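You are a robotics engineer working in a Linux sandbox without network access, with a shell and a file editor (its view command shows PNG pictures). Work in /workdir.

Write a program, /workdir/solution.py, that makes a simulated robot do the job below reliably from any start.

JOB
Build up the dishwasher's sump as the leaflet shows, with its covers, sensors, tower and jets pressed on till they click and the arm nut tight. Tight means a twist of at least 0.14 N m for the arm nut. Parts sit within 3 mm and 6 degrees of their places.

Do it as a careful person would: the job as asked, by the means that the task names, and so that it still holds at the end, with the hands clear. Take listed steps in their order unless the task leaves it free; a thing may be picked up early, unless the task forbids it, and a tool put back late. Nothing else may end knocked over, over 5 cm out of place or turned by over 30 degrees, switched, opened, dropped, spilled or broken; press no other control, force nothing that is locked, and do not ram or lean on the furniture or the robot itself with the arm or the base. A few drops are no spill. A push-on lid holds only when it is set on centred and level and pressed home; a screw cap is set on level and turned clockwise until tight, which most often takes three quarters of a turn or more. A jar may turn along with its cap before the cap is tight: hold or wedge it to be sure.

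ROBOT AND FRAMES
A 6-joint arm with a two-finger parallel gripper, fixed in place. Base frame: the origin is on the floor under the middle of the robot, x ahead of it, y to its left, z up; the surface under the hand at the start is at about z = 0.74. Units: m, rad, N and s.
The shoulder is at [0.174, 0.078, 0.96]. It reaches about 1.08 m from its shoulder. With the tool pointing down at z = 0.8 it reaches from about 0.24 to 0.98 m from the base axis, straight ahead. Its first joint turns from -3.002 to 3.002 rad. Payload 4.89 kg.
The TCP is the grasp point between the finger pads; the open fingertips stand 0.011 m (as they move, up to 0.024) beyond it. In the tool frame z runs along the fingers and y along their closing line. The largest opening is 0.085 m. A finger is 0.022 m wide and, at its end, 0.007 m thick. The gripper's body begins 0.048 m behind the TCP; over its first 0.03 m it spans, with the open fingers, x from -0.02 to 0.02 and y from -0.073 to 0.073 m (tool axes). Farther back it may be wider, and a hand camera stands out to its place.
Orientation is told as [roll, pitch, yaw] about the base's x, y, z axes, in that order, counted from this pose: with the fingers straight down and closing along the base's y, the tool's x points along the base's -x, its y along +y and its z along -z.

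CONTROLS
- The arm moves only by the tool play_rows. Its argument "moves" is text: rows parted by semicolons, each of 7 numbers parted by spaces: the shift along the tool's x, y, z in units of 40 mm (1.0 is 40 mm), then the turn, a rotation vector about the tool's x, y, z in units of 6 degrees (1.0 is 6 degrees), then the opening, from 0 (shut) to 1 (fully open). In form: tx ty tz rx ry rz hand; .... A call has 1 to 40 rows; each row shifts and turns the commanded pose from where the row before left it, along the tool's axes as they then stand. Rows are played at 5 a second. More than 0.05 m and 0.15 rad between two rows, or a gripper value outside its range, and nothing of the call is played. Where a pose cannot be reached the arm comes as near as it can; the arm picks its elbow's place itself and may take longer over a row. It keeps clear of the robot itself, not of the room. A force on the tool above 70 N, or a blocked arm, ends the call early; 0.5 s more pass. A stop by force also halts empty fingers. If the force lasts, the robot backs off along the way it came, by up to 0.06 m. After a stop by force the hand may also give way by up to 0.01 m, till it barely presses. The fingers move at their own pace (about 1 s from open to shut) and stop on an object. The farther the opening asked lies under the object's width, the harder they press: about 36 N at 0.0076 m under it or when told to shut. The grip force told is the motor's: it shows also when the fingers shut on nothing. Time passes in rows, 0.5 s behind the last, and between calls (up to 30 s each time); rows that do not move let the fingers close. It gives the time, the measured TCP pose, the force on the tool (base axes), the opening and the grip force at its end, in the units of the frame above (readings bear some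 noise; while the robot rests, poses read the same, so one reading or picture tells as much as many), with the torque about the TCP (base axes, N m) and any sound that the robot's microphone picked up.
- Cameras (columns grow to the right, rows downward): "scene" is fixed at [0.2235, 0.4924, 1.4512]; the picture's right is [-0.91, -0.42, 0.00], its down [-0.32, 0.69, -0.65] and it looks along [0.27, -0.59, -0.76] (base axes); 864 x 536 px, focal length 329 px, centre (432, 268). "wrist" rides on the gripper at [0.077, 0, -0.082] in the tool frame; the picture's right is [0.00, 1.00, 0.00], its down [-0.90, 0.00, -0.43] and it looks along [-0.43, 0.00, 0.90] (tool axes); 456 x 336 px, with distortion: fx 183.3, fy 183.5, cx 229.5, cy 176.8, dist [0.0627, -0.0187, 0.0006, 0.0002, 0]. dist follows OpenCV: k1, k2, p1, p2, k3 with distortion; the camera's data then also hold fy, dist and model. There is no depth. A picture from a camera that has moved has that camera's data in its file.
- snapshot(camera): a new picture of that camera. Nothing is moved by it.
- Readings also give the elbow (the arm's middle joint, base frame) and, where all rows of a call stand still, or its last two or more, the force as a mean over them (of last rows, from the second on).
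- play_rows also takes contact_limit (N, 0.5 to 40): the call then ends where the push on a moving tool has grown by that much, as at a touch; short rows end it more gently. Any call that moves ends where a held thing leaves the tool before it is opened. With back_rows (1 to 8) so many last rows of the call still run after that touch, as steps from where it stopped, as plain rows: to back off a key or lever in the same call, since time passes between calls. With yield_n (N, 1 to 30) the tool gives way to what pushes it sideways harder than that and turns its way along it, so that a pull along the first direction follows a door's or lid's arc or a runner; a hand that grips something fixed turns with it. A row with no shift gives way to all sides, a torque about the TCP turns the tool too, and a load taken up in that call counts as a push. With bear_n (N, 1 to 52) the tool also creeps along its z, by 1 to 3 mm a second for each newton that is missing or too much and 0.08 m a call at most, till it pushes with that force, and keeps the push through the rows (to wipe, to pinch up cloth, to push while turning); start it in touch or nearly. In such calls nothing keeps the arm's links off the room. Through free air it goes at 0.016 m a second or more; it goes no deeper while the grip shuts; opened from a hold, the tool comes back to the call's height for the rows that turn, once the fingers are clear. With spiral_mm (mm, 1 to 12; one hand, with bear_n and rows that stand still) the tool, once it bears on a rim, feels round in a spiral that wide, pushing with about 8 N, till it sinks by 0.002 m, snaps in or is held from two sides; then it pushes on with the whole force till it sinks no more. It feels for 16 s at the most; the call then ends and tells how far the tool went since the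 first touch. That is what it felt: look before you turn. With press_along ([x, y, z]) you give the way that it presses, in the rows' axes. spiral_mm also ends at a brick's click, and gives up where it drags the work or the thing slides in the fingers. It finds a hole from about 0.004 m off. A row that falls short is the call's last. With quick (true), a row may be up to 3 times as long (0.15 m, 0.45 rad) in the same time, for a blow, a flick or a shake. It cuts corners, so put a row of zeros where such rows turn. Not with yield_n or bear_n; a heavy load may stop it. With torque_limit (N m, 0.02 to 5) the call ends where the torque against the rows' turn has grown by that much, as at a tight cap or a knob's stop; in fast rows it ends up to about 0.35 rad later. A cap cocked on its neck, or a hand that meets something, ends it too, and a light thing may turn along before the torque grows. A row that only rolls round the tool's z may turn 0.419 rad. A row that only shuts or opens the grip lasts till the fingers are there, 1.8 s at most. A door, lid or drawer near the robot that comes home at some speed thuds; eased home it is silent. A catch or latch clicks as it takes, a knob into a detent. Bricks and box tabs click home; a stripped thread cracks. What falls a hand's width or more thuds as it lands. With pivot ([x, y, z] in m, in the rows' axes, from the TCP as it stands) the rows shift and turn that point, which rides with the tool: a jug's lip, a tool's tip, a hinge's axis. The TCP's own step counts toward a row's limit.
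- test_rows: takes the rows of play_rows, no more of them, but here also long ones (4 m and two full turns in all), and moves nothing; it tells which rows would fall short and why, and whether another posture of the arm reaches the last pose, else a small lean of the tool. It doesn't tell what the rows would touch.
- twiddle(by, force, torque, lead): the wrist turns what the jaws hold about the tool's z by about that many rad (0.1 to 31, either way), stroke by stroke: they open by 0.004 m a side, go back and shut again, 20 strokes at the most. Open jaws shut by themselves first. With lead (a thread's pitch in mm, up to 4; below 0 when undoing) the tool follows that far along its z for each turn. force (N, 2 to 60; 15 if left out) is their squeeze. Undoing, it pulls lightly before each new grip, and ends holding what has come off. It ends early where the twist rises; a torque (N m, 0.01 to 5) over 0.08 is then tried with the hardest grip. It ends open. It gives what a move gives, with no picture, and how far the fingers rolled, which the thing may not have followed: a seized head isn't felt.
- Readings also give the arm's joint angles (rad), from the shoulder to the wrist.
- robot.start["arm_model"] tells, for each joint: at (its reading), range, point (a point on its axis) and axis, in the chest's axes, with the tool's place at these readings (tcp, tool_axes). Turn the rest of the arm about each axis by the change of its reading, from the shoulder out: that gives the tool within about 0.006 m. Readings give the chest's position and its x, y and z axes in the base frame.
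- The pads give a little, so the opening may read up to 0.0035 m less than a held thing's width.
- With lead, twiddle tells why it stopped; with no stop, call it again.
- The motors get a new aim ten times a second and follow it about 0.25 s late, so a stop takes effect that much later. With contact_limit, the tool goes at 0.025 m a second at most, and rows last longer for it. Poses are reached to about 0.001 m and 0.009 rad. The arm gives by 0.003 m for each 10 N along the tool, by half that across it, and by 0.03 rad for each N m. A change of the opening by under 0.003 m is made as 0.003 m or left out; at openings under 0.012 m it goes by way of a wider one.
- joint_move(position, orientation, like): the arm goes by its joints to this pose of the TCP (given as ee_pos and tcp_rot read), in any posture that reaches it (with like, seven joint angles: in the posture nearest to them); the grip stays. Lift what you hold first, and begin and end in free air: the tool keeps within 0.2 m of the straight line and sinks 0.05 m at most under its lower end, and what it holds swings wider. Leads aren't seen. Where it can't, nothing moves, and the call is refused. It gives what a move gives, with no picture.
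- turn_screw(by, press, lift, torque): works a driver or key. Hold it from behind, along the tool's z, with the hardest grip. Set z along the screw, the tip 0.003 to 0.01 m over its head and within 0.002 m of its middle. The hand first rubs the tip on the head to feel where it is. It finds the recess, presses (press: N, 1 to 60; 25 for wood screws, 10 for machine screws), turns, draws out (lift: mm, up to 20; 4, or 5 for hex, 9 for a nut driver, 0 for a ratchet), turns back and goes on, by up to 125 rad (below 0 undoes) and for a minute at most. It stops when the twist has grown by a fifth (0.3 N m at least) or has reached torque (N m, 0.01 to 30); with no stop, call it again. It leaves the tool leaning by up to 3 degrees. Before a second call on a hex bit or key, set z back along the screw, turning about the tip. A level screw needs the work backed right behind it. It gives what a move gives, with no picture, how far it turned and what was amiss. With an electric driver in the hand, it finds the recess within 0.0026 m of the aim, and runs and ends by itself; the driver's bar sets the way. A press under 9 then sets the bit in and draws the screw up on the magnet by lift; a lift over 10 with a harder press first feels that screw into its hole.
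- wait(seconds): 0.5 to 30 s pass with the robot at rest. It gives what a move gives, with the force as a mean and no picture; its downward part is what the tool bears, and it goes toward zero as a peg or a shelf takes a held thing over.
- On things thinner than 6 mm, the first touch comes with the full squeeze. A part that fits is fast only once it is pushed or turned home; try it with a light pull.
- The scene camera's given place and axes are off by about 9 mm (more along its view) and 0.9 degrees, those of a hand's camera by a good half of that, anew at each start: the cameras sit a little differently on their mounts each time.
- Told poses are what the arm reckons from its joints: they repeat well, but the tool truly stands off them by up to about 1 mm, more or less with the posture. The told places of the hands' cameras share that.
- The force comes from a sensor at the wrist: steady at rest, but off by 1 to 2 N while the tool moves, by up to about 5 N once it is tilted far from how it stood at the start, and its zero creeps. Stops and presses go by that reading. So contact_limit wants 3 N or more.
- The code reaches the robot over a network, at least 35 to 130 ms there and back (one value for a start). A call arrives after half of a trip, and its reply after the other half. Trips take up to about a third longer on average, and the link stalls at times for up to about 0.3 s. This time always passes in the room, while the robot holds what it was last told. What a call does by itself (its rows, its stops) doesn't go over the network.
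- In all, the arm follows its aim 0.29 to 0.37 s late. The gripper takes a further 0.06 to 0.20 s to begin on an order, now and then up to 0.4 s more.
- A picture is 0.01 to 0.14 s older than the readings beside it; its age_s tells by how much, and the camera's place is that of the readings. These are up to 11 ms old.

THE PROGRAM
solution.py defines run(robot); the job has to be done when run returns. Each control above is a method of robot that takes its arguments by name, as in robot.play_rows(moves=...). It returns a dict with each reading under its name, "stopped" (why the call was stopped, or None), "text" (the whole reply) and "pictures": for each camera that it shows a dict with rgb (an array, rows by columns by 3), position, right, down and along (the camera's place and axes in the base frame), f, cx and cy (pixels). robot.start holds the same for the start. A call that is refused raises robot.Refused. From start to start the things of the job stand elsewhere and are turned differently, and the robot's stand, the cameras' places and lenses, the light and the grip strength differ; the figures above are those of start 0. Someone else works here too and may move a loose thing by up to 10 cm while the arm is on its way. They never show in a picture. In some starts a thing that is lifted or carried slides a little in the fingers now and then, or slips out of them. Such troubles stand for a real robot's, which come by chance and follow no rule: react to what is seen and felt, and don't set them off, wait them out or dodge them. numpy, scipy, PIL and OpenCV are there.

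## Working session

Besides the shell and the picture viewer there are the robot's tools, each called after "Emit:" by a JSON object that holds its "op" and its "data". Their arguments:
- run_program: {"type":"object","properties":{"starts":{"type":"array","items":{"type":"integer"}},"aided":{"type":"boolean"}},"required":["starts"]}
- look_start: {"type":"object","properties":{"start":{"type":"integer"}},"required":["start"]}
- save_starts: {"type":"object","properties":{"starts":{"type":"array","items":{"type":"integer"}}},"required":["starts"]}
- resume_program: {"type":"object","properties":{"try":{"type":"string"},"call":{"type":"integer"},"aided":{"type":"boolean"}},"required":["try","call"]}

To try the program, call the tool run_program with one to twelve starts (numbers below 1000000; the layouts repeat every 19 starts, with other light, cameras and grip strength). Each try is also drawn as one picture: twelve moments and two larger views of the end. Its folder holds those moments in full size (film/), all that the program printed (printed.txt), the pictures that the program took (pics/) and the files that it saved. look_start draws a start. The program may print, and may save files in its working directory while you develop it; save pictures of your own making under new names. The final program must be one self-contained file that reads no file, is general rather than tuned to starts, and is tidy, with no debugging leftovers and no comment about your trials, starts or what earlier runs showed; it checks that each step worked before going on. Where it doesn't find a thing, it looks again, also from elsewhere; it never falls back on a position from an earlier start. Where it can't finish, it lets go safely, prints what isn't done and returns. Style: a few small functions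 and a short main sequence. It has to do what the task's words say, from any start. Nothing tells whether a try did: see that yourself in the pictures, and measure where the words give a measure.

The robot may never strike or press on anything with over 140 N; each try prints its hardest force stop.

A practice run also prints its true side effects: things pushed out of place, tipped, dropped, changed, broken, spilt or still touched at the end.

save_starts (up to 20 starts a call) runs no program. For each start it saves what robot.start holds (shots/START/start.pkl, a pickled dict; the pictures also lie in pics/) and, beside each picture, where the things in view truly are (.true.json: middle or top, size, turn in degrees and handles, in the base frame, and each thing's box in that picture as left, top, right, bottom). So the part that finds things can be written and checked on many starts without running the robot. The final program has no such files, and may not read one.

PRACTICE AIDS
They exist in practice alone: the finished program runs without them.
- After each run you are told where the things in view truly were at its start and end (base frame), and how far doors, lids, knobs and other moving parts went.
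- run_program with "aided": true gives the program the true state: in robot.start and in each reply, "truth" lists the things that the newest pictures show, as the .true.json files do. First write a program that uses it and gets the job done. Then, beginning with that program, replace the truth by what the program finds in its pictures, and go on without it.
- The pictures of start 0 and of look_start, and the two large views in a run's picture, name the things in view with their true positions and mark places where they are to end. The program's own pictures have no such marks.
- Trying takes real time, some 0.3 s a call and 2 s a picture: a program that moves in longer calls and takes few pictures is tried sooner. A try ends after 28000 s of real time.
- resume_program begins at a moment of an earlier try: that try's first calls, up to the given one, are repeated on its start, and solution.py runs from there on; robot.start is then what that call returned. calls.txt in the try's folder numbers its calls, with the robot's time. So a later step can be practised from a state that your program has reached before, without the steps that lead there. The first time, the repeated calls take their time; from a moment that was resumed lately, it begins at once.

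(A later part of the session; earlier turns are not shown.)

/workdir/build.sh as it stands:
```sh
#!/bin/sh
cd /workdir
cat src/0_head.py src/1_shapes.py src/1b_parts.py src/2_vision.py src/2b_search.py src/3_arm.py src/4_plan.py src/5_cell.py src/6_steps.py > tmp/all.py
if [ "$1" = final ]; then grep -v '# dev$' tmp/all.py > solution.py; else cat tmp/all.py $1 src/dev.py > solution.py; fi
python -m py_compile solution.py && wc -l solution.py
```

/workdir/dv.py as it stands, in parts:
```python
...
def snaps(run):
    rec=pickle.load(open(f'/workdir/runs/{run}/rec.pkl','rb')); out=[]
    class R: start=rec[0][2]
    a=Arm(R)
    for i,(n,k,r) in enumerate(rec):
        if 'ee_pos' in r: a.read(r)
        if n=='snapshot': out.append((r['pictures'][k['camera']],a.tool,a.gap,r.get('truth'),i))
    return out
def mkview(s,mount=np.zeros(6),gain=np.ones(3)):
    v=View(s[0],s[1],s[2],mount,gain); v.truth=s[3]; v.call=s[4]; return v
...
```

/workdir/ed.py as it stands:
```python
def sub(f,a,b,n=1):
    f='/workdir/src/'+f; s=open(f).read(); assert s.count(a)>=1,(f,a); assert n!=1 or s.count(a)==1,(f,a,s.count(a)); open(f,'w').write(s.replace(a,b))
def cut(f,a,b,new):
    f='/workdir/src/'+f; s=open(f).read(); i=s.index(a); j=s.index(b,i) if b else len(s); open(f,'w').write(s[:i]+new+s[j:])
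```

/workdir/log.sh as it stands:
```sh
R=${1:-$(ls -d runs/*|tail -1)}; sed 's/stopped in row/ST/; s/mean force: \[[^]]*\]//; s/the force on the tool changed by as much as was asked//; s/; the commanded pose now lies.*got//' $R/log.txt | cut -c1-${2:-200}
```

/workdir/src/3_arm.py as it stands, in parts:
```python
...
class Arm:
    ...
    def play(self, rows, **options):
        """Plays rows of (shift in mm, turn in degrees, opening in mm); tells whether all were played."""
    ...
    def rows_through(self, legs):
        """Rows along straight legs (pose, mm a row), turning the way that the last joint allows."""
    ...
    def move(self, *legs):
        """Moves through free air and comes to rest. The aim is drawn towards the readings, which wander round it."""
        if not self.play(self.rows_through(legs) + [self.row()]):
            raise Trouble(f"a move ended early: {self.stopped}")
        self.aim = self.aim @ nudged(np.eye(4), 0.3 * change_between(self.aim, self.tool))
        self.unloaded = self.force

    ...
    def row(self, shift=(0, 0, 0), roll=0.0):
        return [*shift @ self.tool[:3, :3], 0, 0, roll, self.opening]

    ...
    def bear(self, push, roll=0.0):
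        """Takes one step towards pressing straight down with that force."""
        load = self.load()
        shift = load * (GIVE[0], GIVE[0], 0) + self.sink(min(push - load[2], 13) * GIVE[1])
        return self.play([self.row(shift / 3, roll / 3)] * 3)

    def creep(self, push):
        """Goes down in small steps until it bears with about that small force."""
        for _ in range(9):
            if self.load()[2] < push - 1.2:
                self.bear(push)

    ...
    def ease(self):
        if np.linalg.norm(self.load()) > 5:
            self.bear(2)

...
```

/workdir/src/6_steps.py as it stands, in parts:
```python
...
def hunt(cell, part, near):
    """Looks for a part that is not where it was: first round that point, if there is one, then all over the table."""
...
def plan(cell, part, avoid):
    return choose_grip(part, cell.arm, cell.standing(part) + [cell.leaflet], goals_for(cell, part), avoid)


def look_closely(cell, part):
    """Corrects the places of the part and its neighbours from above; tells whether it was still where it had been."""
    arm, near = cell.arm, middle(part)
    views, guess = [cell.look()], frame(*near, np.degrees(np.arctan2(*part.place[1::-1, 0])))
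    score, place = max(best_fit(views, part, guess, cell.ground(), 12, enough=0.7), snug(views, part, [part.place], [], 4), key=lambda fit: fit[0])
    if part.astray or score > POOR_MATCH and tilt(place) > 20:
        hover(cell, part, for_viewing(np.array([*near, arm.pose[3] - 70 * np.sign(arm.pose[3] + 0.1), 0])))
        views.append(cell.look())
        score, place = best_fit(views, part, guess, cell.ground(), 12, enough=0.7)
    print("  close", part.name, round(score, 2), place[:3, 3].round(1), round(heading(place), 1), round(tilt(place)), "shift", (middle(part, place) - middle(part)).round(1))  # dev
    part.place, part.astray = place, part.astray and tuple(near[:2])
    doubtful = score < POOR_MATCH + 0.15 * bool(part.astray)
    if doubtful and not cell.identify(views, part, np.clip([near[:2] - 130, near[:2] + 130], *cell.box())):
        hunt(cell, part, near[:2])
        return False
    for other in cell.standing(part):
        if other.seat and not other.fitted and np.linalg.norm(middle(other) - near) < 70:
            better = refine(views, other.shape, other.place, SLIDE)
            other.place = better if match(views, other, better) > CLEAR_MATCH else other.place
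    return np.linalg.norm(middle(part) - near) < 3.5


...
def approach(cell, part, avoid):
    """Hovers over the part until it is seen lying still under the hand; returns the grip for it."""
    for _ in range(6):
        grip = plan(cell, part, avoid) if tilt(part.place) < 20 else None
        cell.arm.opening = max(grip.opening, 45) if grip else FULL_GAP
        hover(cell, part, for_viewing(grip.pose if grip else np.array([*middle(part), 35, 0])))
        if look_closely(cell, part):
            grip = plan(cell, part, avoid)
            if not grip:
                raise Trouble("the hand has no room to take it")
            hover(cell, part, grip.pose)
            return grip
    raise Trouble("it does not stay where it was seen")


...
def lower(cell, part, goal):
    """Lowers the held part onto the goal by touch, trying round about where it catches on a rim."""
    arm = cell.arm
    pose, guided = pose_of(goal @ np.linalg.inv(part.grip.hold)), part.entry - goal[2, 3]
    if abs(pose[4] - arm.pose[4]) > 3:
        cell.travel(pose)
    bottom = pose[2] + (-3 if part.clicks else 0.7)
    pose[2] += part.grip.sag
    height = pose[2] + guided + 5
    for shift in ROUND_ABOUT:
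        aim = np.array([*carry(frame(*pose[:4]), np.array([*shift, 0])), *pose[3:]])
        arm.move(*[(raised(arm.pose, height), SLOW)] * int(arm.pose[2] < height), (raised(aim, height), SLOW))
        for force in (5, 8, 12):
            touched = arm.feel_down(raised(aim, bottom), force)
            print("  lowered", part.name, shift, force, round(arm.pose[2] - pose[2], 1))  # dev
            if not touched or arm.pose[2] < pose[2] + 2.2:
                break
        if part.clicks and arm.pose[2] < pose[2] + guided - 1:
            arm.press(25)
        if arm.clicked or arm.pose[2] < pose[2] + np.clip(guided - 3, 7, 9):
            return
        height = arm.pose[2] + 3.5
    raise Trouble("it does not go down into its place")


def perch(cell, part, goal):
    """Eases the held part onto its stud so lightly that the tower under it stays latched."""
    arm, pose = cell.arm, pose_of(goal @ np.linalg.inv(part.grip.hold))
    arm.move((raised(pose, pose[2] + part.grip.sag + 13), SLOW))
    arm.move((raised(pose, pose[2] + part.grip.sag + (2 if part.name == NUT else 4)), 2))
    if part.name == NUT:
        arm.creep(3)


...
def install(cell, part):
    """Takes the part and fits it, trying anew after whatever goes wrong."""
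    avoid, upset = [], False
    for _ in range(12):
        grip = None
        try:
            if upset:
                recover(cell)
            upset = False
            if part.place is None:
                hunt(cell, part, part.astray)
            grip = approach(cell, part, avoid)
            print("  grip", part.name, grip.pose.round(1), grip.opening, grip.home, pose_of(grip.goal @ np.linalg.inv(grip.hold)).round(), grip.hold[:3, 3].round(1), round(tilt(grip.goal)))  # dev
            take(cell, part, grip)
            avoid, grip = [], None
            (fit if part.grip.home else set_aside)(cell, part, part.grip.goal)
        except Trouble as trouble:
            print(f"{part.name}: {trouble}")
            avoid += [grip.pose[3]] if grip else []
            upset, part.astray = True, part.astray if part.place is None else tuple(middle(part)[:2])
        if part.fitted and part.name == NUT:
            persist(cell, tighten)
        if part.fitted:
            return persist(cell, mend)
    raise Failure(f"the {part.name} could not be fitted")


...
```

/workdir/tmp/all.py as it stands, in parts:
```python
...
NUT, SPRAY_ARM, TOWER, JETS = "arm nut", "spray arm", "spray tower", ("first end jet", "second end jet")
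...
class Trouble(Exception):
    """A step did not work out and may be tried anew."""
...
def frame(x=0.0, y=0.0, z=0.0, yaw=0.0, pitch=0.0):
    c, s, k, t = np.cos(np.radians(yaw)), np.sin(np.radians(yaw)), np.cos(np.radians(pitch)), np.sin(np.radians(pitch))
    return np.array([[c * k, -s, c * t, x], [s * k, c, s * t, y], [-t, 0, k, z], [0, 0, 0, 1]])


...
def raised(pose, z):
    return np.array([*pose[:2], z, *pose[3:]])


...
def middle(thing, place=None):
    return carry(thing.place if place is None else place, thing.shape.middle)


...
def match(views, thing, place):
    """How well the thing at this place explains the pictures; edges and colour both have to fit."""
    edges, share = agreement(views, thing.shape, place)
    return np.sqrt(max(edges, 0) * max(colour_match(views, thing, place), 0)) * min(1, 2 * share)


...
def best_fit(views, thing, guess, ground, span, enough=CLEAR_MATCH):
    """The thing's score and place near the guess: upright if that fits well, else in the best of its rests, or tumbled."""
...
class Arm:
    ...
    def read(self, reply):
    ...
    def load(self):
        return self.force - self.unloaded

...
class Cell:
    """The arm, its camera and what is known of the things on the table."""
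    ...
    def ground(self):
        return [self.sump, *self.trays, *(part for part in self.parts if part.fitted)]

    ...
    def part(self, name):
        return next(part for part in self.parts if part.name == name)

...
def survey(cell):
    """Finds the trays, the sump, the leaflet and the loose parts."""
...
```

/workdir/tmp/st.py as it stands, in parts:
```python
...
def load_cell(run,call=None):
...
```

```bash
cd /workdir && for r in 65 67 69 61; do echo == $r; n=$(grep -n "X tight" runs/025_start$r/log.txt | tail -1 | cut -d: -f1); ./log.sh runs/025_start$r 130 | sed -n "$((n-5)),$((n))p" | cut -c20-; done; echo; ./log.sh runs/025_start59 150 | sed -n '/#243 /,/#275 /p'
```

```text
== 65
play n3  p(681.0 178.4 150.2) y164 l-0 F[-0.1, 0.2, 3.7] T0.000 g12.0/0 
play n3  p(681.0 178.6 149.9) y164 l0 F[-2.9, -0.1, 14.2] T0.000 g12.0/0 
play n3  p(681.0 178.7 149.7) y164 l0 F[-5.5, 0.0, 24.9] T0.000 g12.4/1 
play n3  p(680.8 178.5 149.6) y164 l0 F[-3.3, 0.7, 34.9] T0.000 g12.4/1 
play n3  p(680.7 178.8 149.5) y160 l1 F[-2.5, -0.1, 44.1] T0.240 g12.7/3 
4]
== 67
play n3  p(669.9 329.0 149.3) y143 l0 F[-1.2, -1.4, 45.9] T0.170 g12.4/3 
play n3  p(669.8 329.1 149.3) y138 l0 F[-1.4, -1.9, 45.9] T0.190 g12.4/2 
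play n3  p(669.2 328.6 149.0) y133 l0 F[-0.1, -2.4, 48.1] T0.180 g12.8/3 
play n3  p(669.3 328.7 149.0) y128 l0 F[-1.6, -2.7, 46.3] T0.180 g12.4/3 
play n3  p(669.1 328.7 149.0) y123 l0 F[-2.2, -1.5, 46.2] T0.330 g12.4/3 
6 0.16 0.17 0.16 0.19 0.19 0.17 0.19 0.18 0.18 0.33]
== 69
play n3  p(660.4 328.0 150.2) y177 l-0 F[-0.6, -0.5, 5.7] T0.010 g11.5/0 
play n3  p(660.4 328.0 150.1) y177 l0 F[-2.4, -0.9, 13.8] T0.010 g11.5/0 
play n3  p(660.2 328.0 149.7) y177 l0 F[-2.0, -0.9, 23.4] T0.020 g12.0/1 
play n3  p(660.1 328.0 149.7) y177 l0 F[-1.7, -0.9, 33.4] T0.020 g12.0/1 
play n3  p(660.0 328.1 149.6) y173 l1 F[-3.8, -1.6, 43.5] T0.250 g12.5/2 
3]
== 61
play n3  p(628.2 383.8 149.9) y163 l1 F[-1.2, -2.6, 47.5] T0.150 g11.5/3 
play n3  p(628.3 383.1 149.8) y158 l1 F[-1.9, -0.8, 44.9] T0.140 g11.5/2 
play n3  p(628.4 383.2 149.9) y153 l1 F[-2.2, -2.9, 45.6] T0.130 g11.5/2 
play n3  p(628.3 382.8 149.9) y149 l1 F[-1.4, -2.5, 44.5] T0.170 g11.5/2 
play n3  p(627.8 382.7 149.7) y143 l1 F[0.1, -3.4, 45.1] T0.230 g11.5/3 
8 0.19 0.21 0.18 0.17 0.16 0.2  0.26]

   #243 snapshot
  close arm nut 0.62 [577.3 453.7   4. ] -0.0 0 shift [-1.   0.3  0. ]
   #244 t452 w1646 play n6  p(577.5 453.1 53.3) y0 l-0 F[0.4, 0.3, 0.1] T0.000 g44.9/0 
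  grip arm nut [577.3 453.7  30.3   0.    0. ] 43 True [655. 188. 147. 160.   0.] [ 0.   0.  26.3] 0
   #245 t453 w1649 play n1  p(577.6 452.9 53.4) y0 l-0 F[0.5, 0.2, 0.3] T0.000 g42.1/0 
   #246 t456 w1654 play n7 {'contact_limit': 6} p(577.3 453.9 30.1) y0 l-0 F[0.3, 0.7, 0.0] T0.000 g42.1/0 
   #247 t457 w1658 play n1  p(577.3 453.9 30.2) y0 l-0 F[0.2, 0.7, 0.3] T0.020 g30.0/40 
   #248 t463 w1678 play n26  p(655.3 188.3 158.4) y159 l0 F[0.2, 0.5, -0.5] T0.000 g30.0/40 
   #249 snapshot
  hold arm nut 0.14 0.27 -1 0
  sump 0.51 [ 0.2 -0.2] -0.08
   #250 t464 w1684 play n2  p(655.3 188.3 159.4) y159 l0 F[0.3, 0.4, -0.8] T0.000 g30.0/40 
   #251 t466 w1695 play n7  p(655.3 188.7 149.3) y159 l0 F[0.3, 0.2, -0.4] T0.020 g30.0/39 
   #252 t468 w1708 play n3  p(655.5 188.3 148.2) y159 l0 F[0.5, 0.1, -0.5] T0.020 g30.0/40 
   #253 t469 w1721 play n3  p(655.8 188.1 147.1) y159 l0 F[1.1, 0.3, 1.9] T0.010 g30.0/40 heard: pop
   #254 t470 w1728 play n1  p(655.7 188.1 146.7) y159 l-0 F[0.2, 0.2, -0.5] T0.000 g36.7/0 heard: snap
   #255 t472 w1731 play n4  p(655.8 188.2 171.6) y159 l-0 F[0.4, 0.5, -1.3] T-0.020 g36.7/0 
   #256 snapshot
  seated arm nut 0.47 [-0.4 -1.2 -0. ] 0
   #257 t474 w1736 play n4  p(655.7 188.2 174.4) y165 l0 F[0.0, 0.4, -0.8] T-0.020 g12.1/0 
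   #258 t476 w1741 play n6  p(655.6 188.1 162.8) y165 l0 F[0.5, 0.4, -0.1] T0.000 g12.1/0 
   #259 t477 w1745 play n3  p(655.8 188.2 160.9) y165 l0 F[0.2, 0.7, -0.2] T0.010 g12.1/0 
   #260 t478 w1748 play n3  p(655.6 188.2 158.7) y165 l0 F[0.1, 0.3, 0.0] T0.010 g12.1/0 
   #261 t480 w1754 play n3  p(655.7 188.2 158.1) y165 l0 F[0.3, 0.4, 0.1] T0.010 g12.1/0 
   #262 t481 w1767 play n3  p(655.9 188.3 157.9) y165 l-0 F[-0.3, 0.6, 3.4] T-0.020 g12.1/0 
   #263 t485 w1819 play n13 {'bear_n': 6} p(655.7 188.5 156.5) y-134 l-0 F[-2.1, 0.0, 5.3] T0.030 g11.7/0 
  X spin 117.1 [-2.6 -0.4  5.4] 0.03 6 True
   #264 t488 w1836 play n15  p(655.5 188.7 159.1) y166 l-0 F[-0.1, 0.0, -1.0] T-0.010 g12.1/0 
   #265 t490 w1840 play n2  p(655.5 188.6 156.5) y165 l0 F[0.3, 0.0, -0.3] T0.000 g12.1/0 
   #266 t491 w1857 play n3  p(655.5 188.6 156.4) y165 l0 F[0.2, -0.2, 2.3] T0.000 g12.1/0 
   #267 t492 w1873 play n3  p(655.5 188.6 156.4) y165 l0 F[-0.7, 0.2, 4.2] T0.000 g12.1/0 
   #268 t496 w1927 play n13 {'bear_n': 6} p(655.2 187.5 155.1) y-134 l0 F[0.0, -2.1, 6.2] T0.020 g12.1/0 
  X spin 115.7 [-0.3 -2.1  6.5] 0.02 6 True
   #269 t500 w1945 play n15  p(655.8 188.1 157.7) y165 l0 F[0.7, 0.5, -0.4] T0.010 g12.1/0 
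   #270 t501 w1948 play n2  p(655.2 188.9 155.6) y165 l0 F[0.5, 0.1, 0.3] T0.000 g12.1/0 
   #271 t502 w1958 play n3  p(655.3 188.8 154.8) y165 l0 F[0.4, 0.1, 2.7] T0.000 g12.1/0 
   #272 t503 w1974 play n3  p(655.3 188.8 154.8) y165 l0 F[-0.4, 0.5, 4.9] T0.000 g12.1/0 
   #273 t507 w2023 play n13 {'bear_n': 6} p(655.7 188.0 153.8) y-134 l0 F[-2.4, -4.1, 7.3] T0.020 g12.1/0 
  X spin 114.4 [-2.9 -4.2  7. ] 0.02 6 True
   #274 t511 w2039 play n15  p(655.8 188.8 156.5) y165 l0 F[0.3, 0.4, -0.4] T0.000 g12.1/0 
   #275 t512 w2041 play n2  p(656.0 188.7 154.4) y165 l-0 F[0.4, 0.1, -0.2] T0.010 g12.1/0 
```

```bash
cd /workdir && for r in 57 58 61 62 63 64 65 67 69 70; do n=$(grep -n "hold arm nut" runs/025_start$r/log.txt | head -1 | cut -d: -f1); echo == $r $(./log.sh runs/025_start$r 130 | sed -n "$((n+2)),$((n+9))p" | grep "play" | sed 's/.*p(\S* \S* \(\S*\)).*F\(\[.*\]\) T.* g\S*\(.*\)/\1 \2\3;/' | tr -d ' '); done; ./log.sh runs/025_start69 150 | sed -n '/#262 /,/#284 /p'
```

```text
== 57 158.3[0.0,0.0,-0.2]; 147.6[0.4,0.1,0.3]; 145.9[1.6,-0.2,-2.0]; 145.9[0.0,0.4,2.8]; 144.0[0.2,0.2,0.2]; 170.9[0.3,0.5,-0.4];
== 58 159.2[-0.6,-0.2,-0.8]; 148.7[-0.1,-0.6,-0.1]; 147.4[-0.6,-0.9,-0.1]; 146.2[-1.3,-1.6,-1.2]; 146.2[-0.7,-0.8,4.1]; 146.2[0.0,-0.6,0.0]; 170.4[-0.2,-0.2,-0.8];
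== 61 159.2[-0.6,-0.2,-1.2]; 149.3[0.1,0.0,-0.6]; 148.3[0.4,-0.3,-1.2]; 146.7[0.2,-0.3,-0.7]; 146.7[-0.6,-0.3,4.3]; 146.7[-0.1,-0.1,-0.4]; 171.2[-0.4,-0.6,-1.0];
== 62 161.2[0.1,0.0,0.6]; 150.6[0.6,-0.7,0.6]; 149.7[1.1,-0.4,0.7]; 148.5[0.2,-0.7,0.7]; 147.1[-1.3,1.6,0.4]; 147.1[0.1,0.1,3.0]; 146.3[0.8,-1.0,1.1]; 171.2[0.7,-0.7,0.0];
== 63 160.2[0.3,0.6,-1.0]; 149.5[0.1,0.6,0.3]; 148.4[0.0,-0.1,-0.1]; 147.0[0.7,-0.2,0.0]; 147.0[0.1,-0.6,5.0]; 146.9[1.0,-0.2,0.0]; 171.1[0.3,0.6,-0.7];
== 64 158.1[-0.3,-0.4,0.4]; 147.8[-0.3,-0.3,0.4]; 146.9[-0.5,-0.3,0.5]; 145.8[-0.6,-0.6,-0.3]; 145.7[-1.1,-0.3,4.8]; 145.7[0.1,-0.3,0.3]; 169.7[-0.1,-0.5,-0.2];
== 65 166.8[0.4,0.3,-0.2]; 155.9[0.4,-0.1,0.9]; 155.0[1.0,0.1,0.7]; 153.7[0.1,-0.8,-1.2]heard:pop; 153.7[-0.8,-0.8,5.1]; 153.7[0.5,-0.8,0.7]heard:snap; 171.0[-0.1,-0.7,0.2];
== 67 160.5[0.4,0.0,0.6]; 149.5[0.0,0.1,1.1]; 148.5[-0.2,0.0,1.1]; 147.4[-1.3,-0.6,0.0]; 147.3[-0.6,-0.7,3.1]; 146.2[-0.2,-0.6,0.3]; 171.7[-0.2,0.3,0.3];
== 69 159.0[0.0,0.1,-1.6]; 148.7[0.2,0.1,-0.9]; 147.7[0.2,1.1,-0.7]; 146.3[-0.5,3.4,-0.7]; 146.3[-1.1,3.0,1.2]; 144.9[0.2,0.1,-0.7]; 170.6[0.2,-0.1,-1.5];
== 70 160.6[-0.1,-0.4,0.9]; 150.4[0.0,0.3,1.1]; 149.1[0.3,0.0,0.8]; 147.5[-1.2,0.2,-1.4]; 147.5[-1.5,-0.5,4.6]; 147.5[-0.2,-0.3,0.6]; 171.4[-0.9,0.1,0.7];
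   #262 t471 w1730 play n4  p(656.7 401.9 113.5) y-102 l20 F[1.3, 0.1, -0.9] T0.080 g74.0/0 
   #263 snapshot
  seated flat screen 0.18 [0.7 1.3 2.5] 0
   #264 t475 w1742 play n16  p(685.0 548.6 82.5) y-92 l0 F[0.3, 0.0, -0.6] T-0.020 g44.7/0 
   #265 snapshot
  close coarse filter 0.71 [685.3 548.1   4. ] 90.7 0 shift [-0.1 -0.2  0. ]
  grip coarse filter [685.3 548.1  60.  -89.3   0. ] 19 True [657. 404.  99. -87.   0.] [ 0.  0. 56.] 0
   #266 t477 w1747 play n1  p(685.0 548.6 82.6) y-92 l0 F[0.3, -0.1, -0.7] T-0.010 g18.7/0 
   #267 t479 w1753 play n7 {'contact_limit': 6} p(685.2 548.6 59.7) y-89 l0 F[-0.1, -0.3, -0.5] T0.000 g18.7/0 
   #268 t480 w1759 play n1  p(685.2 548.6 59.8) y-89 l0 F[0.3, 0.0, -0.4] T0.000 g6.0/46 
   #269 t483 w1770 play n10  p(657.0 404.5 187.5) y-87 l0 F[0.3, 0.5, -1.1] T0.010 g6.0/46 
   #270 snapshot
  hold coarse filter 0.49 0.48 -1 0
  sump 0.48 [-1.2 -0.1] -0.46
   #271 t485 w1779 play n6  p(656.2 404.3 129.4) y-87 l0 F[0.6, 0.1, -1.0] T0.000 g6.0/47 
   #272 t487 w1790 play n9 {'contact_limit': 5} p(656.5 404.2 120.2) y-87 l0 F[0.4, -1.2, -0.4] T0.010 g6.0/46 ST 6: ; the commanded pose now lies on 
  lowered coarse filter (0, 0) 5 21.4
   #273 t489 w1805 play n6 {'contact_limit': 8} p(656.5 403.8 118.9) y-87 l0 F[0.3, -0.2, -1.0] T0.010 g6.0/46 heard: pop | ST 4: ; the commanded pose
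  lowered coarse filter (0, 0) 8 20.1
   #274 t490 w1820 play n6 {'contact_limit': 12} p(657.3 404.3 118.1) y-87 l1 F[0.5, -0.8, -0.3] T0.000 g6.0/46 heard: snap | ST 5: ; the commanded po
  lowered coarse filter (0, 0) 12 19.3
   #275 t491 w1828 play n1  p(657.0 404.6 118.0) y-87 l-0 F[0.2, -0.1, -0.7] T0.000 g12.7/0 
   #276 t493 w1831 play n3  p(657.5 404.6 141.0) y-87 l0 F[0.2, 0.3, -1.3] T-0.010 g12.7/0 
   #277 snapshot
  seated coarse filter 0.6 [-0.9 -0.4  1.3] 0
   #278 t495 w1838 play n6  p(660.0 327.8 158.7) y-87 l0 F[0.2, 0.3, -0.6] T0.000 g0.0/38 
   #279 t497 w1851 play n6 {'contact_limit': 5.0} p(660.2 328.0 144.8) y-87 l-0 F[0.6, 0.2, -0.1] T0.000 g0.0/39 ST 6: ; the commanded pose now lies o
   #280 t498 w1871 play n3  p(660.2 327.9 144.8) y-87 l-0 F[-2.1, -1.0, 9.8] T0.020 g0.0/38 
   #281 t500 w1887 play n3  p(660.1 327.9 144.7) y-87 l0 F[-2.1, -0.8, 19.7] T0.020 g0.0/38 
   #282 t501 w1901 play n3  p(660.0 327.9 144.7) y-87 l0 F[-1.5, -0.8, 29.7] T-0.010 g0.0/37 
   #283 t502 w1915 play n3  p(660.0 327.9 144.6) y-87 l0 F[-3.9, -1.4, 40.1] T-0.010 g0.0/38 
   #284 t504 w1928 play n3  p(659.9 327.8 144.6) y-87 l0 F[-2.6, -1.0, 50.0] T-0.010 g0.0/38 
```

```bash
cd /workdir && grep "identify\|close\|grip \|^[a-z]\|trays\|calib" runs/025_start60/log.txt | head -60 | cut -c1-220
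```

```text
  calibrated [-0.29  0.18 -8.38  0.51 -0.1   0.38] [697.5 241.8] -85.9 [0.51, 0.54, 0.52, 0.52]
  trays [([759.9, 530.9], -179.9), ([760.3, -69.3], -179.9), ([760.3, -69.3], 0.1), ([759.9, 530.9], 0.1)]
  identify spray arm [(0.68, [760.0, 619.0, 4.0], 0)]
  identify flat screen [(0.6, [856.0, 490.0, 12.0], 0)]
  identify spray tower [(0.54, [866.0, 3.0, 4.0], 0)]
  identify fine filter [(0.56, [735.0, 536.0, 4.0], 0)]
  identify coarse filter [(0.56, [745.0, 463.0, 4.0], 0)]
  identify diverter disc []
  identify drain cover [(0.78, [780.0, -44.0, 4.0], 0)]
  identify flood float [(0.79, [704.0, -30.0, 4.0], 0)]
  identify valve cap [(0.56, [640.0, 438.0, 4.0], 0), (0.54, [814.0, -287.0, 0.0], 0)]
  identify arm nut [(0.48, [816.0, -289.0, 0.0], 0), (0.48, [816.0, -289.0, 0.0], 0)]
  identify drain rotor [(0.58, [780.0, 23.0, 4.0], 0)]
  identify arm bearing [(0.77, [658.0, 548.0, 4.0], 0)]
  identify soil sensor [(0.59, [749.0, -241.0, 0.0], 0), (0.59, [749.0, -241.0, 0.0], 0)]
  identify diverter gear [(0.55, [869.0, -166.0, 4.0], 0)]
  identify check valve [(0.71, [686.0, -258.0, 0.0], 0), (0.71, [686.0, -258.0, 0.0], 0)]
  identify float stop [(0.59, [727.0, -102.0, 4.0], 0)]
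  identify first end jet [(0.65, [672.0, 26.0, 4.0], 0), (0.62, [640.0, -65.0, 4.0], 0)]
  identify second end jet [(0.62, [640.0, -65.0, 4.0], 0)]
  identify heat probe []
  identify diverter disc [(0.43, [869.0, -95.0, 4.0], 0)]
  identify heat probe [(0.35, [677.0, -90.0, 11.0], 90)]
  close flood float 0.77 [704.  -29.2   4. ] -0.0 0 shift [-0.2  0.3  0. ]
  grip flood float [704.  -29.2  31.4   0.    0. ] 53 True [770. 211.  47.   4.   0.] [ 0.   0.  27.4] 0
  close drain rotor 0.55 [780.1  23.2   4. ] -0.2 0 shift [ 0.   0.6 -0. ]
  grip drain rotor [780.1  23.2  48.7  -0.2   0. ] 40 True [656. 151.  65.   4.   0.] [ 0.  -0.  44.7] 0
  close check valve 0.71 [ 685.1 -258.1    0. ] -0.0 0 shift [-0.4 -0.2  0. ]
  grip check valve [ 685.1 -258.1   45.1    0.     0. ] 30 True [735. 145.  65.   4.   0.] [ 0.   0.  45.1] 0
  close float stop 0.46 [ 726.2 -101.7    4. ] -0.0 0 shift [-0.5 -0.1  0. ]
  grip float stop [ 729.7 -101.7   31.1    0.     0. ] 30 True [773. 212.  72.   4.   0.] [ 3.5  0.  27.1] 0
  close drain cover 0.75 [780.7 -44.    4. ] -0.0 0 shift [0.1 0.3 0. ]
  grip drain cover [780.7 -44.   30.5   0.    0. ] 58 True [656. 151.  58.   4.   0.] [ 0.   0.  26.5] 0
  close valve cap 0.46 [643. 439.   4.] -0.0 0 shift [2.8 1.5 0. ]
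  grip valve cap [643.  439.   32.1   0.    0. ] 45 True [735. 144.  60.   4.   0.] [ 0.   0.  28.1] 0
valve cap: it does not go down into its place
  close valve cap 0.4 [524.8 145.6  -6.5] 149.1 31 shift [ 0.9 -2.1 -7.9]
  identify valve cap [(0.41, [519.0, 151.0, 0.0], 0), (0.41, [519.0, 151.0, 0.0], 0), (0.4, [626.0, 236.0, 20.0], 0), (0.34, [619.0, 171.0, 21.0], 42), (0.37, [667.0, 242.0, -17.0], 43), (0.31, [614.0, 150.0, 28.0], 47),
  grip valve cap [519.2 151.2  28.1 -60.    0. ] 45 True [734. 144.  60. -56.   0.] [-0.   0.  28.1] 0
valve cap: it does not go down into its place
  close valve cap 0.42 [518.8 150.5   0. ] -0.0 0 shift [-1.1 -0.3  0. ]
  identify valve cap [(0.42, [519.0, 150.0, 0.0], 0), (0.42, [519.0, 150.0, 0.0], 0), (0.43, [626.0, 236.0, 20.0], 0), (0.38, [605.0, 214.0, 23.0], 132), (0.34, [608.0, 150.0, 34.0], 42), (0.38, [641.0, 235.0, 20.0], 169
  grip valve cap [518.8 150.5  28.1 -60.    0. ] 45 True [735. 144.  60. -56.   0.] [-0.   0.  28.1] 0
valve cap: it does not go down into its place
  close valve cap 0.39 [527.3 146.6  -7.4] 124.5 28 shift [ 3.6 -1.4 -8.6]
  identify valve cap [(0.39, [527.0, 147.0, -7.0], 29), (0.39, [527.0, 147.0, -8.0], 28), (0.39, [586.0, 157.0, 13.0], 42), (0.42, [626.0, 236.0, 20.0], 0), (0.41, [626.0, 236.0, 20.0], 0), (0.35, [636.0, 171.0, 38.0], 1
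  close valve cap 0.32 [522.1 150.4   0. ] 119.9 0 shift [-1.4  1.1  8.5]
  identify valve cap [(0.43, [590.0, 151.0, 10.0], 46), (0.43, [660.0, 164.0, 13.0], 51), (0.32, [522.0, 150.0, 0.0], 0), (0.32, [522.0, 150.0, 0.0], 0), (0.37, [620.0, 232.0, 36.0], 60), (0.33, [632.0, 192.0, 44.0], 119
  close valve cap 0.22 [623.4 155.6  -1.1] -178.3 118 shift [ 17.5   3.2 -23.1]
  identify valve cap [(0.48, [520.0, 153.0, 0.0], 0), (0.42, [768.0, 83.0, 27.0], 150), (0.34, [673.0, 186.0, 36.0], 90), (0.35, [669.0, 244.0, 10.0], 42), (0.3, [673.0, 186.0, 36.0], 90), (0.32, [668.0, 252.0, 11.0], 43
  close valve cap 0.33 [521.3 151.6   0. ] -0.0 0 shift [ 1.7 -1.1  0. ]
  identify valve cap [(0.47, [586.0, 142.0, 14.0], 45), (0.42, [614.0, 203.0, 34.0], 31), (0.32, [522.0, 151.0, 0.0], 0), (0.32, [521.0, 152.0, 0.0], 0), (0.31, [521.0, 153.0, 0.0], 0), (0.36, [610.0, 139.0, 20.0], 131),
  close valve cap 0.21 [618.8 144.   10.2] -177.3 119 shift [ 16.9   0.6 -15.9]
  identify valve cap [(0.5, [520.0, 153.0, 0.0], 0), (0.39, [683.0, 245.0, 24.0], 139), (0.37, [686.0, 251.0, 42.0], 58), (0.3, [613.0, 228.0, 20.0], 0), (0.33, [722.0, 196.0, 60.0], 137)]
  close valve cap 0.33 [521.2 151.9   0. ] -0.0 0 shift [ 1.2 -1.5  0. ]
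  identify valve cap [(0.33, [521.0, 152.0, 0.0], 0), (0.33, [521.0, 152.0, 0.0], 0), (0.38, [612.0, 135.0, -6.0], 44), (0.35, [597.0, 213.0, 29.0], 141), (0.36, [621.0, 227.0, 37.0], 59), (0.39, [654.0, 223.0, 7.0], 30)
  grip valve cap [521.2 151.8  28.1  30.    0. ] 45 True [735. 145.  60.  19.   0.] [ 0.   0.  28.1] 0
valve cap: it does not sit right
  close valve cap 0.36 [740.4 143.1  38.7] 155.5 23 shift [-2.7 -2.3  5.9]
  identify valve cap [(0.55, [872.0, 193.0, 71.0], 32), (0.37, [736.0, 145.0, 53.0], 57), (0.33, [832.0, 163.0, 74.0], 32)]
```

```bash
cd /workdir && cat tmp/st.py; cat dv.py | head -40; sed -n 1,30p tmp/holds.py
```

```text
exec(open('/workdir/dv.py').read())
def load_cell(run,call=None):
    ST=pickle.load(open(f'/workdir/runs/{run}/states.pkl','rb')); st=ST[call if call else max(ST)] if not call or call in ST else ST[max(k for k in ST if k<=call)]
    class R: start=pickle.load(open('/workdir/shots/0/start.pkl','rb'))
    c=Cell(R); c.mount,c.gain,c.sump.place=st['mount'],st['gain'],st['sump']
    c.trays=[replace(tray(),place=p) for p in st['trays']]; c.fixtures=[replace(t,place=p) for t,p in zip((holders(),rack()),st['fixtures'])]
    c.leaflet=Thing('leaflet',Shape(st['leaflet'][1]),place=st['leaflet'][0])
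    for p in c.parts: p.place,p.fitted=st['parts'][p.name]
    return c
import pickle,glob,time,sys
for f in ('0_head','1_shapes','1b_parts','2_vision','2b_search','3_arm','4_plan','5_cell','6_steps'): exec(open(f'/workdir/src/{f}.py').read())
np.set_printoptions(suppress=True,precision=2,linewidth=170)
def grid(ims,n):
    ims=list(ims)
    while len(ims)%n: ims.append(np.zeros_like(ims[0]))
    return np.vstack([np.hstack(ims[i:i+n]) for i in range(0,len(ims),n)])
def snaps(run):
    rec=pickle.load(open(f'/workdir/runs/{run}/rec.pkl','rb')); out=[]
    class R: start=rec[0][2]
    a=Arm(R)
    for i,(n,k,r) in enumerate(rec):
        if 'ee_pos' in r: a.read(r)
        if n=='snapshot': out.append((r['pictures'][k['camera']],a.tool,a.gap,r.get('truth'),i))
    return out
def mkview(s,mount=np.zeros(6),gain=np.ones(3)):
    v=View(s[0],s[1],s[2],mount,gain); v.truth=s[3]; v.call=s[4]; return v
def tplace(t):
    c=np.array(t['centre'])*1000-TABLE
    return frame(c[0],c[1],t['foot_top_z'][0]*1000-740,t['yaw'])
def crop(v,shape,place,size=400,label='',dots=True,pad=1.25,gain=1.15):
    c=v.project(carry(place,shape.corners)); m=(c.max(0)+c.min(0))/2; h=(c.max(0)-c.min(0)).max()/2*pad+6; k=size/2/h
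    A=np.array([[k,0,size/2-k*m[0]],[0,k,size/2-k*m[1]]])
    im=cv2.warpAffine(v.rgb[:,:,::-1].copy(),A,(size,size),flags=cv2.INTER_CUBIC); im=(np.clip(im/255*gain,0,1)**0.75*255).astype(np.uint8)
    if dots:
        for p in v.edges(shape,place)[1]: cv2.circle(im,tuple(np.round(A@[*p,1]).astype(int)),1,(0,255,0) ,-1)
    cv2.putText(im,label,(3,14),0,0.5,(0,255,255)); return im
CAL=pickle.load(open('/workdir/tmp/cal.pkl','rb'))
def old_views(run,names=None):
    c=np.load('/workdir/tmp/c0.npy'); m=np.r_[c[:3]*1000+(0,0,0.2),np.degrees(c[3:6])]; out=[]
    for i,p in enumerate(pickle.load(open(f'/workdir/runs/{run}/shots.pkl','rb'))):
        if p['cam']!='wrist' or (names and not names(i,p['name'])): continue
        T=np.eye(4); T[:3,:3]=p['R']; T[:3,3]=p['p']*1000-TABLE
        v=View(p,T,85,m,np.ones(3)); v.truth=p['truth']; v.name=p['name']; out.append(v)
    return out
def tr(v,n): return [t for t in v.truth if t['name']==n]
import copy
def cut(v,shape,place,pad=30):
    c=v.project(carry(place,shape.corners)); a=np.maximum(c.min(0)-pad,0).astype(int); b=np.minimum(c.max(0)+pad,(912,672)).astype(int); w=copy.copy(v)
    for k in ('rgb','slope','lines','soft_lines','free'): setattr(w,k,getattr(v,k)[a[1]:b[1],a[0]:b[0]].copy())
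exec(open('/workdir/dv.py').read())
out=[]
for d in sorted(glob.glob('/workdir/runs/01[3-8]*')):
    run=d[14:]
    try: ST=pickle.load(open(d+'/states.pkl','rb'))
    except Exception: continue
    txt=open(d+'/log.txt').read().split('\n'); ev=[]; last=None
    for l in txt:
        k=re.match(r'   #(\d+) snapshot',l)
        if k: last=int(k.group(1))
        if l.startswith('  hold '): ev.append(last)
    if not ev: continue
    S={s[4]:s for s in snaps(run)}
    for c in ev:
        st=ST[c]; name,hold,width=st['held']; s=S[c]
        if not s[3]: continue
        tn={'spray arm':'short spray arm'}.get(name,'end jet' if 'jet' in name else name)
        place=s[1]@hold; P=PARTS[name]
        T=[t for t in s[3] if t['name']==tn]
        if not T: continue
        t=min(T,key=lambda t:np.linalg.norm(np.array(t['centre'])*1000-TABLE-place[:3,3]))
        cen=carry(place,np.array([0,0,P.shape.height/2])); e=np.array(t['centre'])*1000-TABLE-cen
        out.append(dict(run=run,call=c,name=name,pic=s[0],tool=s[1],gap=s[2],mount=st['mount'],gain=st['gain'],hold=hold,width=width,err=e,tilt=t['tilt'],yaw=t['yaw']))
pickle.dump(out,open('/workdir/tmp/holds.pkl','wb'))
print(len(out))
for n in PARTS:
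    o=[h for h in out if h['name']==n]
    if not o: continue
    E=np.array([h['err'] for h in o]); m=np.median(E[:,2])
    print(n,len(o),'z med %.1f'%m,'xy rms %.1f'%np.sqrt(np.median((E[:,:2]**2).sum(1))),[(h['run'][1:3]+'_'+h['run'][9:],h['err'].round().tolist(),h['tilt']) for h in o if abs(h['err'][2]-m)>1.7 or np.hypot(*h['err'][:2])>2.2 or h['tilt']>2])
```

```bash
cd /workdir && cat > tmp/kin.py <<'EOF'
exec(open('/workdir/tmp/st.py').read())
import re
PAIRS={'valve cap':['arm nut'],'arm nut':['valve cap'],'check valve':['first end jet'],'first end jet':['check valve'],'second end jet':['check valve'],'float stop':['arm bearing','drain rotor'],'arm bearing':['float stop','drain rotor'],'drain rotor':['arm bearing','float stop'],'diverter gear':['arm nut'],'diverter disc':['coarse filter'],'coarse filter':['diverter disc']}
res={}; gaps={}
for d in sorted(glob.glob('/workdir/runs/02[15]*')):
    run=d[14:]
    try: ST=pickle.load(open(d+'/states.pkl','rb'))
    except Exception: continue
    txt=open(d+'/log.txt').read().split('\n'); ev={}; last=None
    for l in txt:
        k=re.match(r'   #(\d+) snapshot',l)
        if k: last=int(k.group(1))
        k=re.match(r'  close ([a-z ]+?) (\d\S*) \[(.*?)\]',l)
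        if k and k.group(1) in PAIRS and k.group(1) not in ev and float(k.group(2))>0.3: ev[k.group(1)]=(last,np.array(k.group(3).split(),float))
    S={s[4]:s for s in snaps(run)}
    for n,(c,p) in ev.items():
        cell=load_cell(run,c); v=mkview(S[c],cell.mount,cell.gain)
        P=cell.part(n); guess=frame(*p[:2],p[2]+P.shape.middle[2])
        own=best_fit([v],P,guess,cell.ground(),12,enough=0.7)[0]
        for o in PAIRS[n]:
            res.setdefault((n,o),[]).append((own,best_fit([v],cell.part(o),guess,cell.ground(),12,enough=0.7)[0]))
    for c,st in ST.items():
        if st['held']: gaps.setdefault(st['held'][0],[]).append(S[c][2]-st['held'][2])
for k,v in res.items():
    v=np.array(v); print(k,'own',np.percentile(v[:,0],[0,50]).round(2),'margin',np.sort(v[:,0]-v[:,1])[:5].round(2),np.median(v[:,0]-v[:,1]).round(2))
for k,v in gaps.items(): print(k,np.percentile(v,[0,10,50,90,100]).round(1))
EOF
time python tmp/kin.py
```

```text
('drain rotor', 'arm bearing') own [0.53 0.62] margin [0.18 0.23 0.24 0.25 0.26] 0.31
('drain rotor', 'float stop') own [0.53 0.62] margin [0.16 0.17 0.17 0.18 0.18] 0.22
('check valve', 'first end jet') own [0.71 0.73] margin [0.22 0.24 0.25 0.26 0.26] 0.28
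('float stop', 'arm bearing') own [0.36 0.51] margin [0.12 0.14 0.16 0.17 0.18] 0.22
('float stop', 'drain rotor') own [0.36 0.51] margin [0.17 0.2  0.24 0.26 0.26] 0.32
('valve cap', 'arm nut') own [0.46 0.57] margin [-0.2   0.16  0.16  0.17  0.18] 0.19
('diverter gear', 'arm nut') own [0.44 0.52] margin [0.16 0.18 0.18 0.22 0.23] 0.3
('diverter disc', 'coarse filter') own [0.44 0.71] margin [0.22 0.27 0.29 0.29 0.32] 0.38
('coarse filter', 'diverter disc') own [0.6  0.71] margin [0.35 0.36 0.37 0.38 0.38] 0.44
('arm bearing', 'float stop') own [0.62 0.71] margin [0.29 0.3  0.3  0.32 0.34] 0.37
('arm bearing', 'drain rotor') own [0.62 0.71] margin [0.34 0.36 0.36 0.36 0.39] 0.42
('arm nut', 'valve cap') own [0.36 0.59] margin [0.07 0.08 0.1  0.1  0.12] 0.13
('first end jet', 'check valve') own [0.59 0.66] margin [0.25 0.32 0.33 0.33 0.33] 0.37
('second end jet', 'check valve') own [0.6  0.66] margin [0.23 0.3  0.3  0.33 0.33] 0.35
flood float [-1.4 -0.8  0.   0.1  0.2]
drain rotor [0.1 0.2 0.3 0.4 0.4]
check valve [-0.7 -0.7 -0.6 -0.6 -0.5]
float stop [-0.3 -0.2  0.2  0.2  0.3]
drain cover [-1.1 -0.5 -0.2 -0.1  0. ]
valve cap [-2.4 -2.4 -0.4 -0.1  0.1]
heat probe [-0.1 -0.1  0.3  0.5  0.5]
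soil sensor [-0.4 -0.2  0.2  0.3  0.3]
diverter gear [-1.3 -1.  -0.4 -0.1 -0.1]
diverter disc [-0.7 -0.6  0.2  0.3  0.3]
spray tower [-0.3 -0.3  0.1  0.2  0.2]
fine filter [-0.5  0.   0.   0.3  0.5]
flat screen [-1.1 -1.  -0.5 -0.2 -0.1]
coarse filter [-0.1 -0.1  0.   0.1  0.1]
arm bearing [-0.9 -0.8 -0.2  0.   0.1]
spray arm [-1.3 -1.2 -0.8  0.4  0.5]
arm nut [-0.6 -0.3 -0.1  0.2  0.3]
first end jet [-0.7 -0.7 -0.3 -0.1 -0.1]
second end jet [-0.7 -0.6 -0.2 -0.1  0. ]
real	1m12.577s
user	1m11.368s
sys	0m1.486s
```

```bash
cd /workdir && cat > tmp/e2.py <<'EOF'
import sys; sys.path.insert(0, '/workdir')
from ed import *
sub('3_arm.py', '''        if not self.play(self.rows_through(legs) + [self.row()]):
            raise Trouble(f"a move ended early: {self.stopped}")
''', '''        while not self.play(self.rows_through(legs) + [self.row()]):
            if "left the tool" not in self.stopped or len(legs) > 1:
                raise Trouble(f"a move ended early: {self.stopped}")
''')
sub('6_steps.py', '''def look_closely(cell, part):''', '''def mistaken(cell, views, part, score):
    """Whether a loose look-alike fits the part's place better; if so, the two change places."""
    for other in cell.parts:
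        if other.colour == part.colour and other.shape is not part.shape and not (other.fitted or other.wide or part.wide):
            rival, place = best_fit(views, other, frame(*middle(part)), cell.ground(), 8)
            if rival > max(score + 0.04, 0.45):
                print("  mistaken", part.name, other.name, round(score, 2), round(rival, 2))  # dev
                part.place, other.place, part.astray = other.place, place, ()
                return True
    return False


def look_closely(cell, part):''')
sub('6_steps.py', '''    doubtful = score <''', '''    if mistaken(cell, views, part, score):
        return False
    doubtful = score <''')
sub('6_steps.py', '''    for _ in range(6):
        grip = plan(''', '''    for _ in range(6):
        if part.place is None:
            hunt(cell, part, part.astray)
        grip = plan(''')
sub('6_steps.py', '''            if part.place is None:
                hunt(cell, part, part.astray)
            grip = approach''', '''            grip = approach''')
sub('6_steps.py', '''        if arm.clicked or arm.pose[2] < pose[2] + np.clip''', '''        if part.clicks and arm.clicked or arm.pose[2] < pose[2] + np.clip''')
sub('6_steps.py', '''    if part.name == NUT:
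        arm.creep(3)
''', '')
EOF
python tmp/e2.py && cat > tmp/exp7.py <<'EOF'

def truth(cell):
    r = cell.robot.snapshot(camera="scene")
    return [(t['name'][:5], round(t['foot_top_z'][0]*1000-740), t.get('yaw'), t.get('tilt')) for t in r['truth'] if t['name'] in ('spray tower','arm nut')]

_cell = []
def resists(arm, zero):
    cell = _cell[0]
    for push, step, n, limit in ((46, 8, 5, 0.22), (52, 15, 3, 0.26), (52, 23, 2, 0.30), (52, 8, 5, 0.26)):
        for p in (15, 28, 41):
            if arm.load()[2] < p - 5: arm.bear(p)
        arm.bear(push)
        j, t0 = arm.joints[-1], arm.twist
        done = arm.play([arm.row(roll=step)] * n, bear_n=push, torque_limit=limit)
        print("  X test", push, step, limit, "stalled" if not done else "ran", round(arm.joints[-1] - j), round(t0 - zero, 2), round(arm.twist - zero, 2), arm.load().round(1), arm.popped, truth(cell))
        arm.bear(20); arm.ease()
        arm.play([arm.row((0, 0, 3))]); arm.move((raised(arm.pose, arm.pose[2] + 1), 3)); zero = arm.twist; arm.creep(4)
    arm.ease()
    return True


def run(robot):
    cell = Cell(robot); arm = cell.arm; _cell.append(cell)
    survey(cell)
    for name in [TOWER, "arm bearing", SPRAY_ARM, NUT]:
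        install(cell, cell.part(name))
        if name == SPRAY_ARM: print("  X before", truth(cell))
    print("X end", truth(cell))
EOF
./build.sh tmp/exp7.py; sed -n '/def move/,/def swing/p' src/3_arm.py
```

```text
1770 solution.py
    def move(self, *legs):
        """Moves through free air and comes to rest. The aim is drawn towards the readings, which wander round it."""
        while not self.play(self.rows_through(legs) + [self.row()]):
            if "left the tool" not in self.stopped or len(legs) > 1:
                raise Trouble(f"a move ended early: {self.stopped}")
        self.aim = self.aim @ nudged(np.eye(4), 0.3 * change_between(self.aim, self.tool))
        self.unloaded = self.force

    def swing(self, pose):
```

```bash
cd /workdir && sed -i 's/ not in self.stopped or len(legs) > 1:/ not in self.stopped:/' src/3_arm.py && ./build.sh tmp/exp7.py
```

```text
1770 solution.py
```

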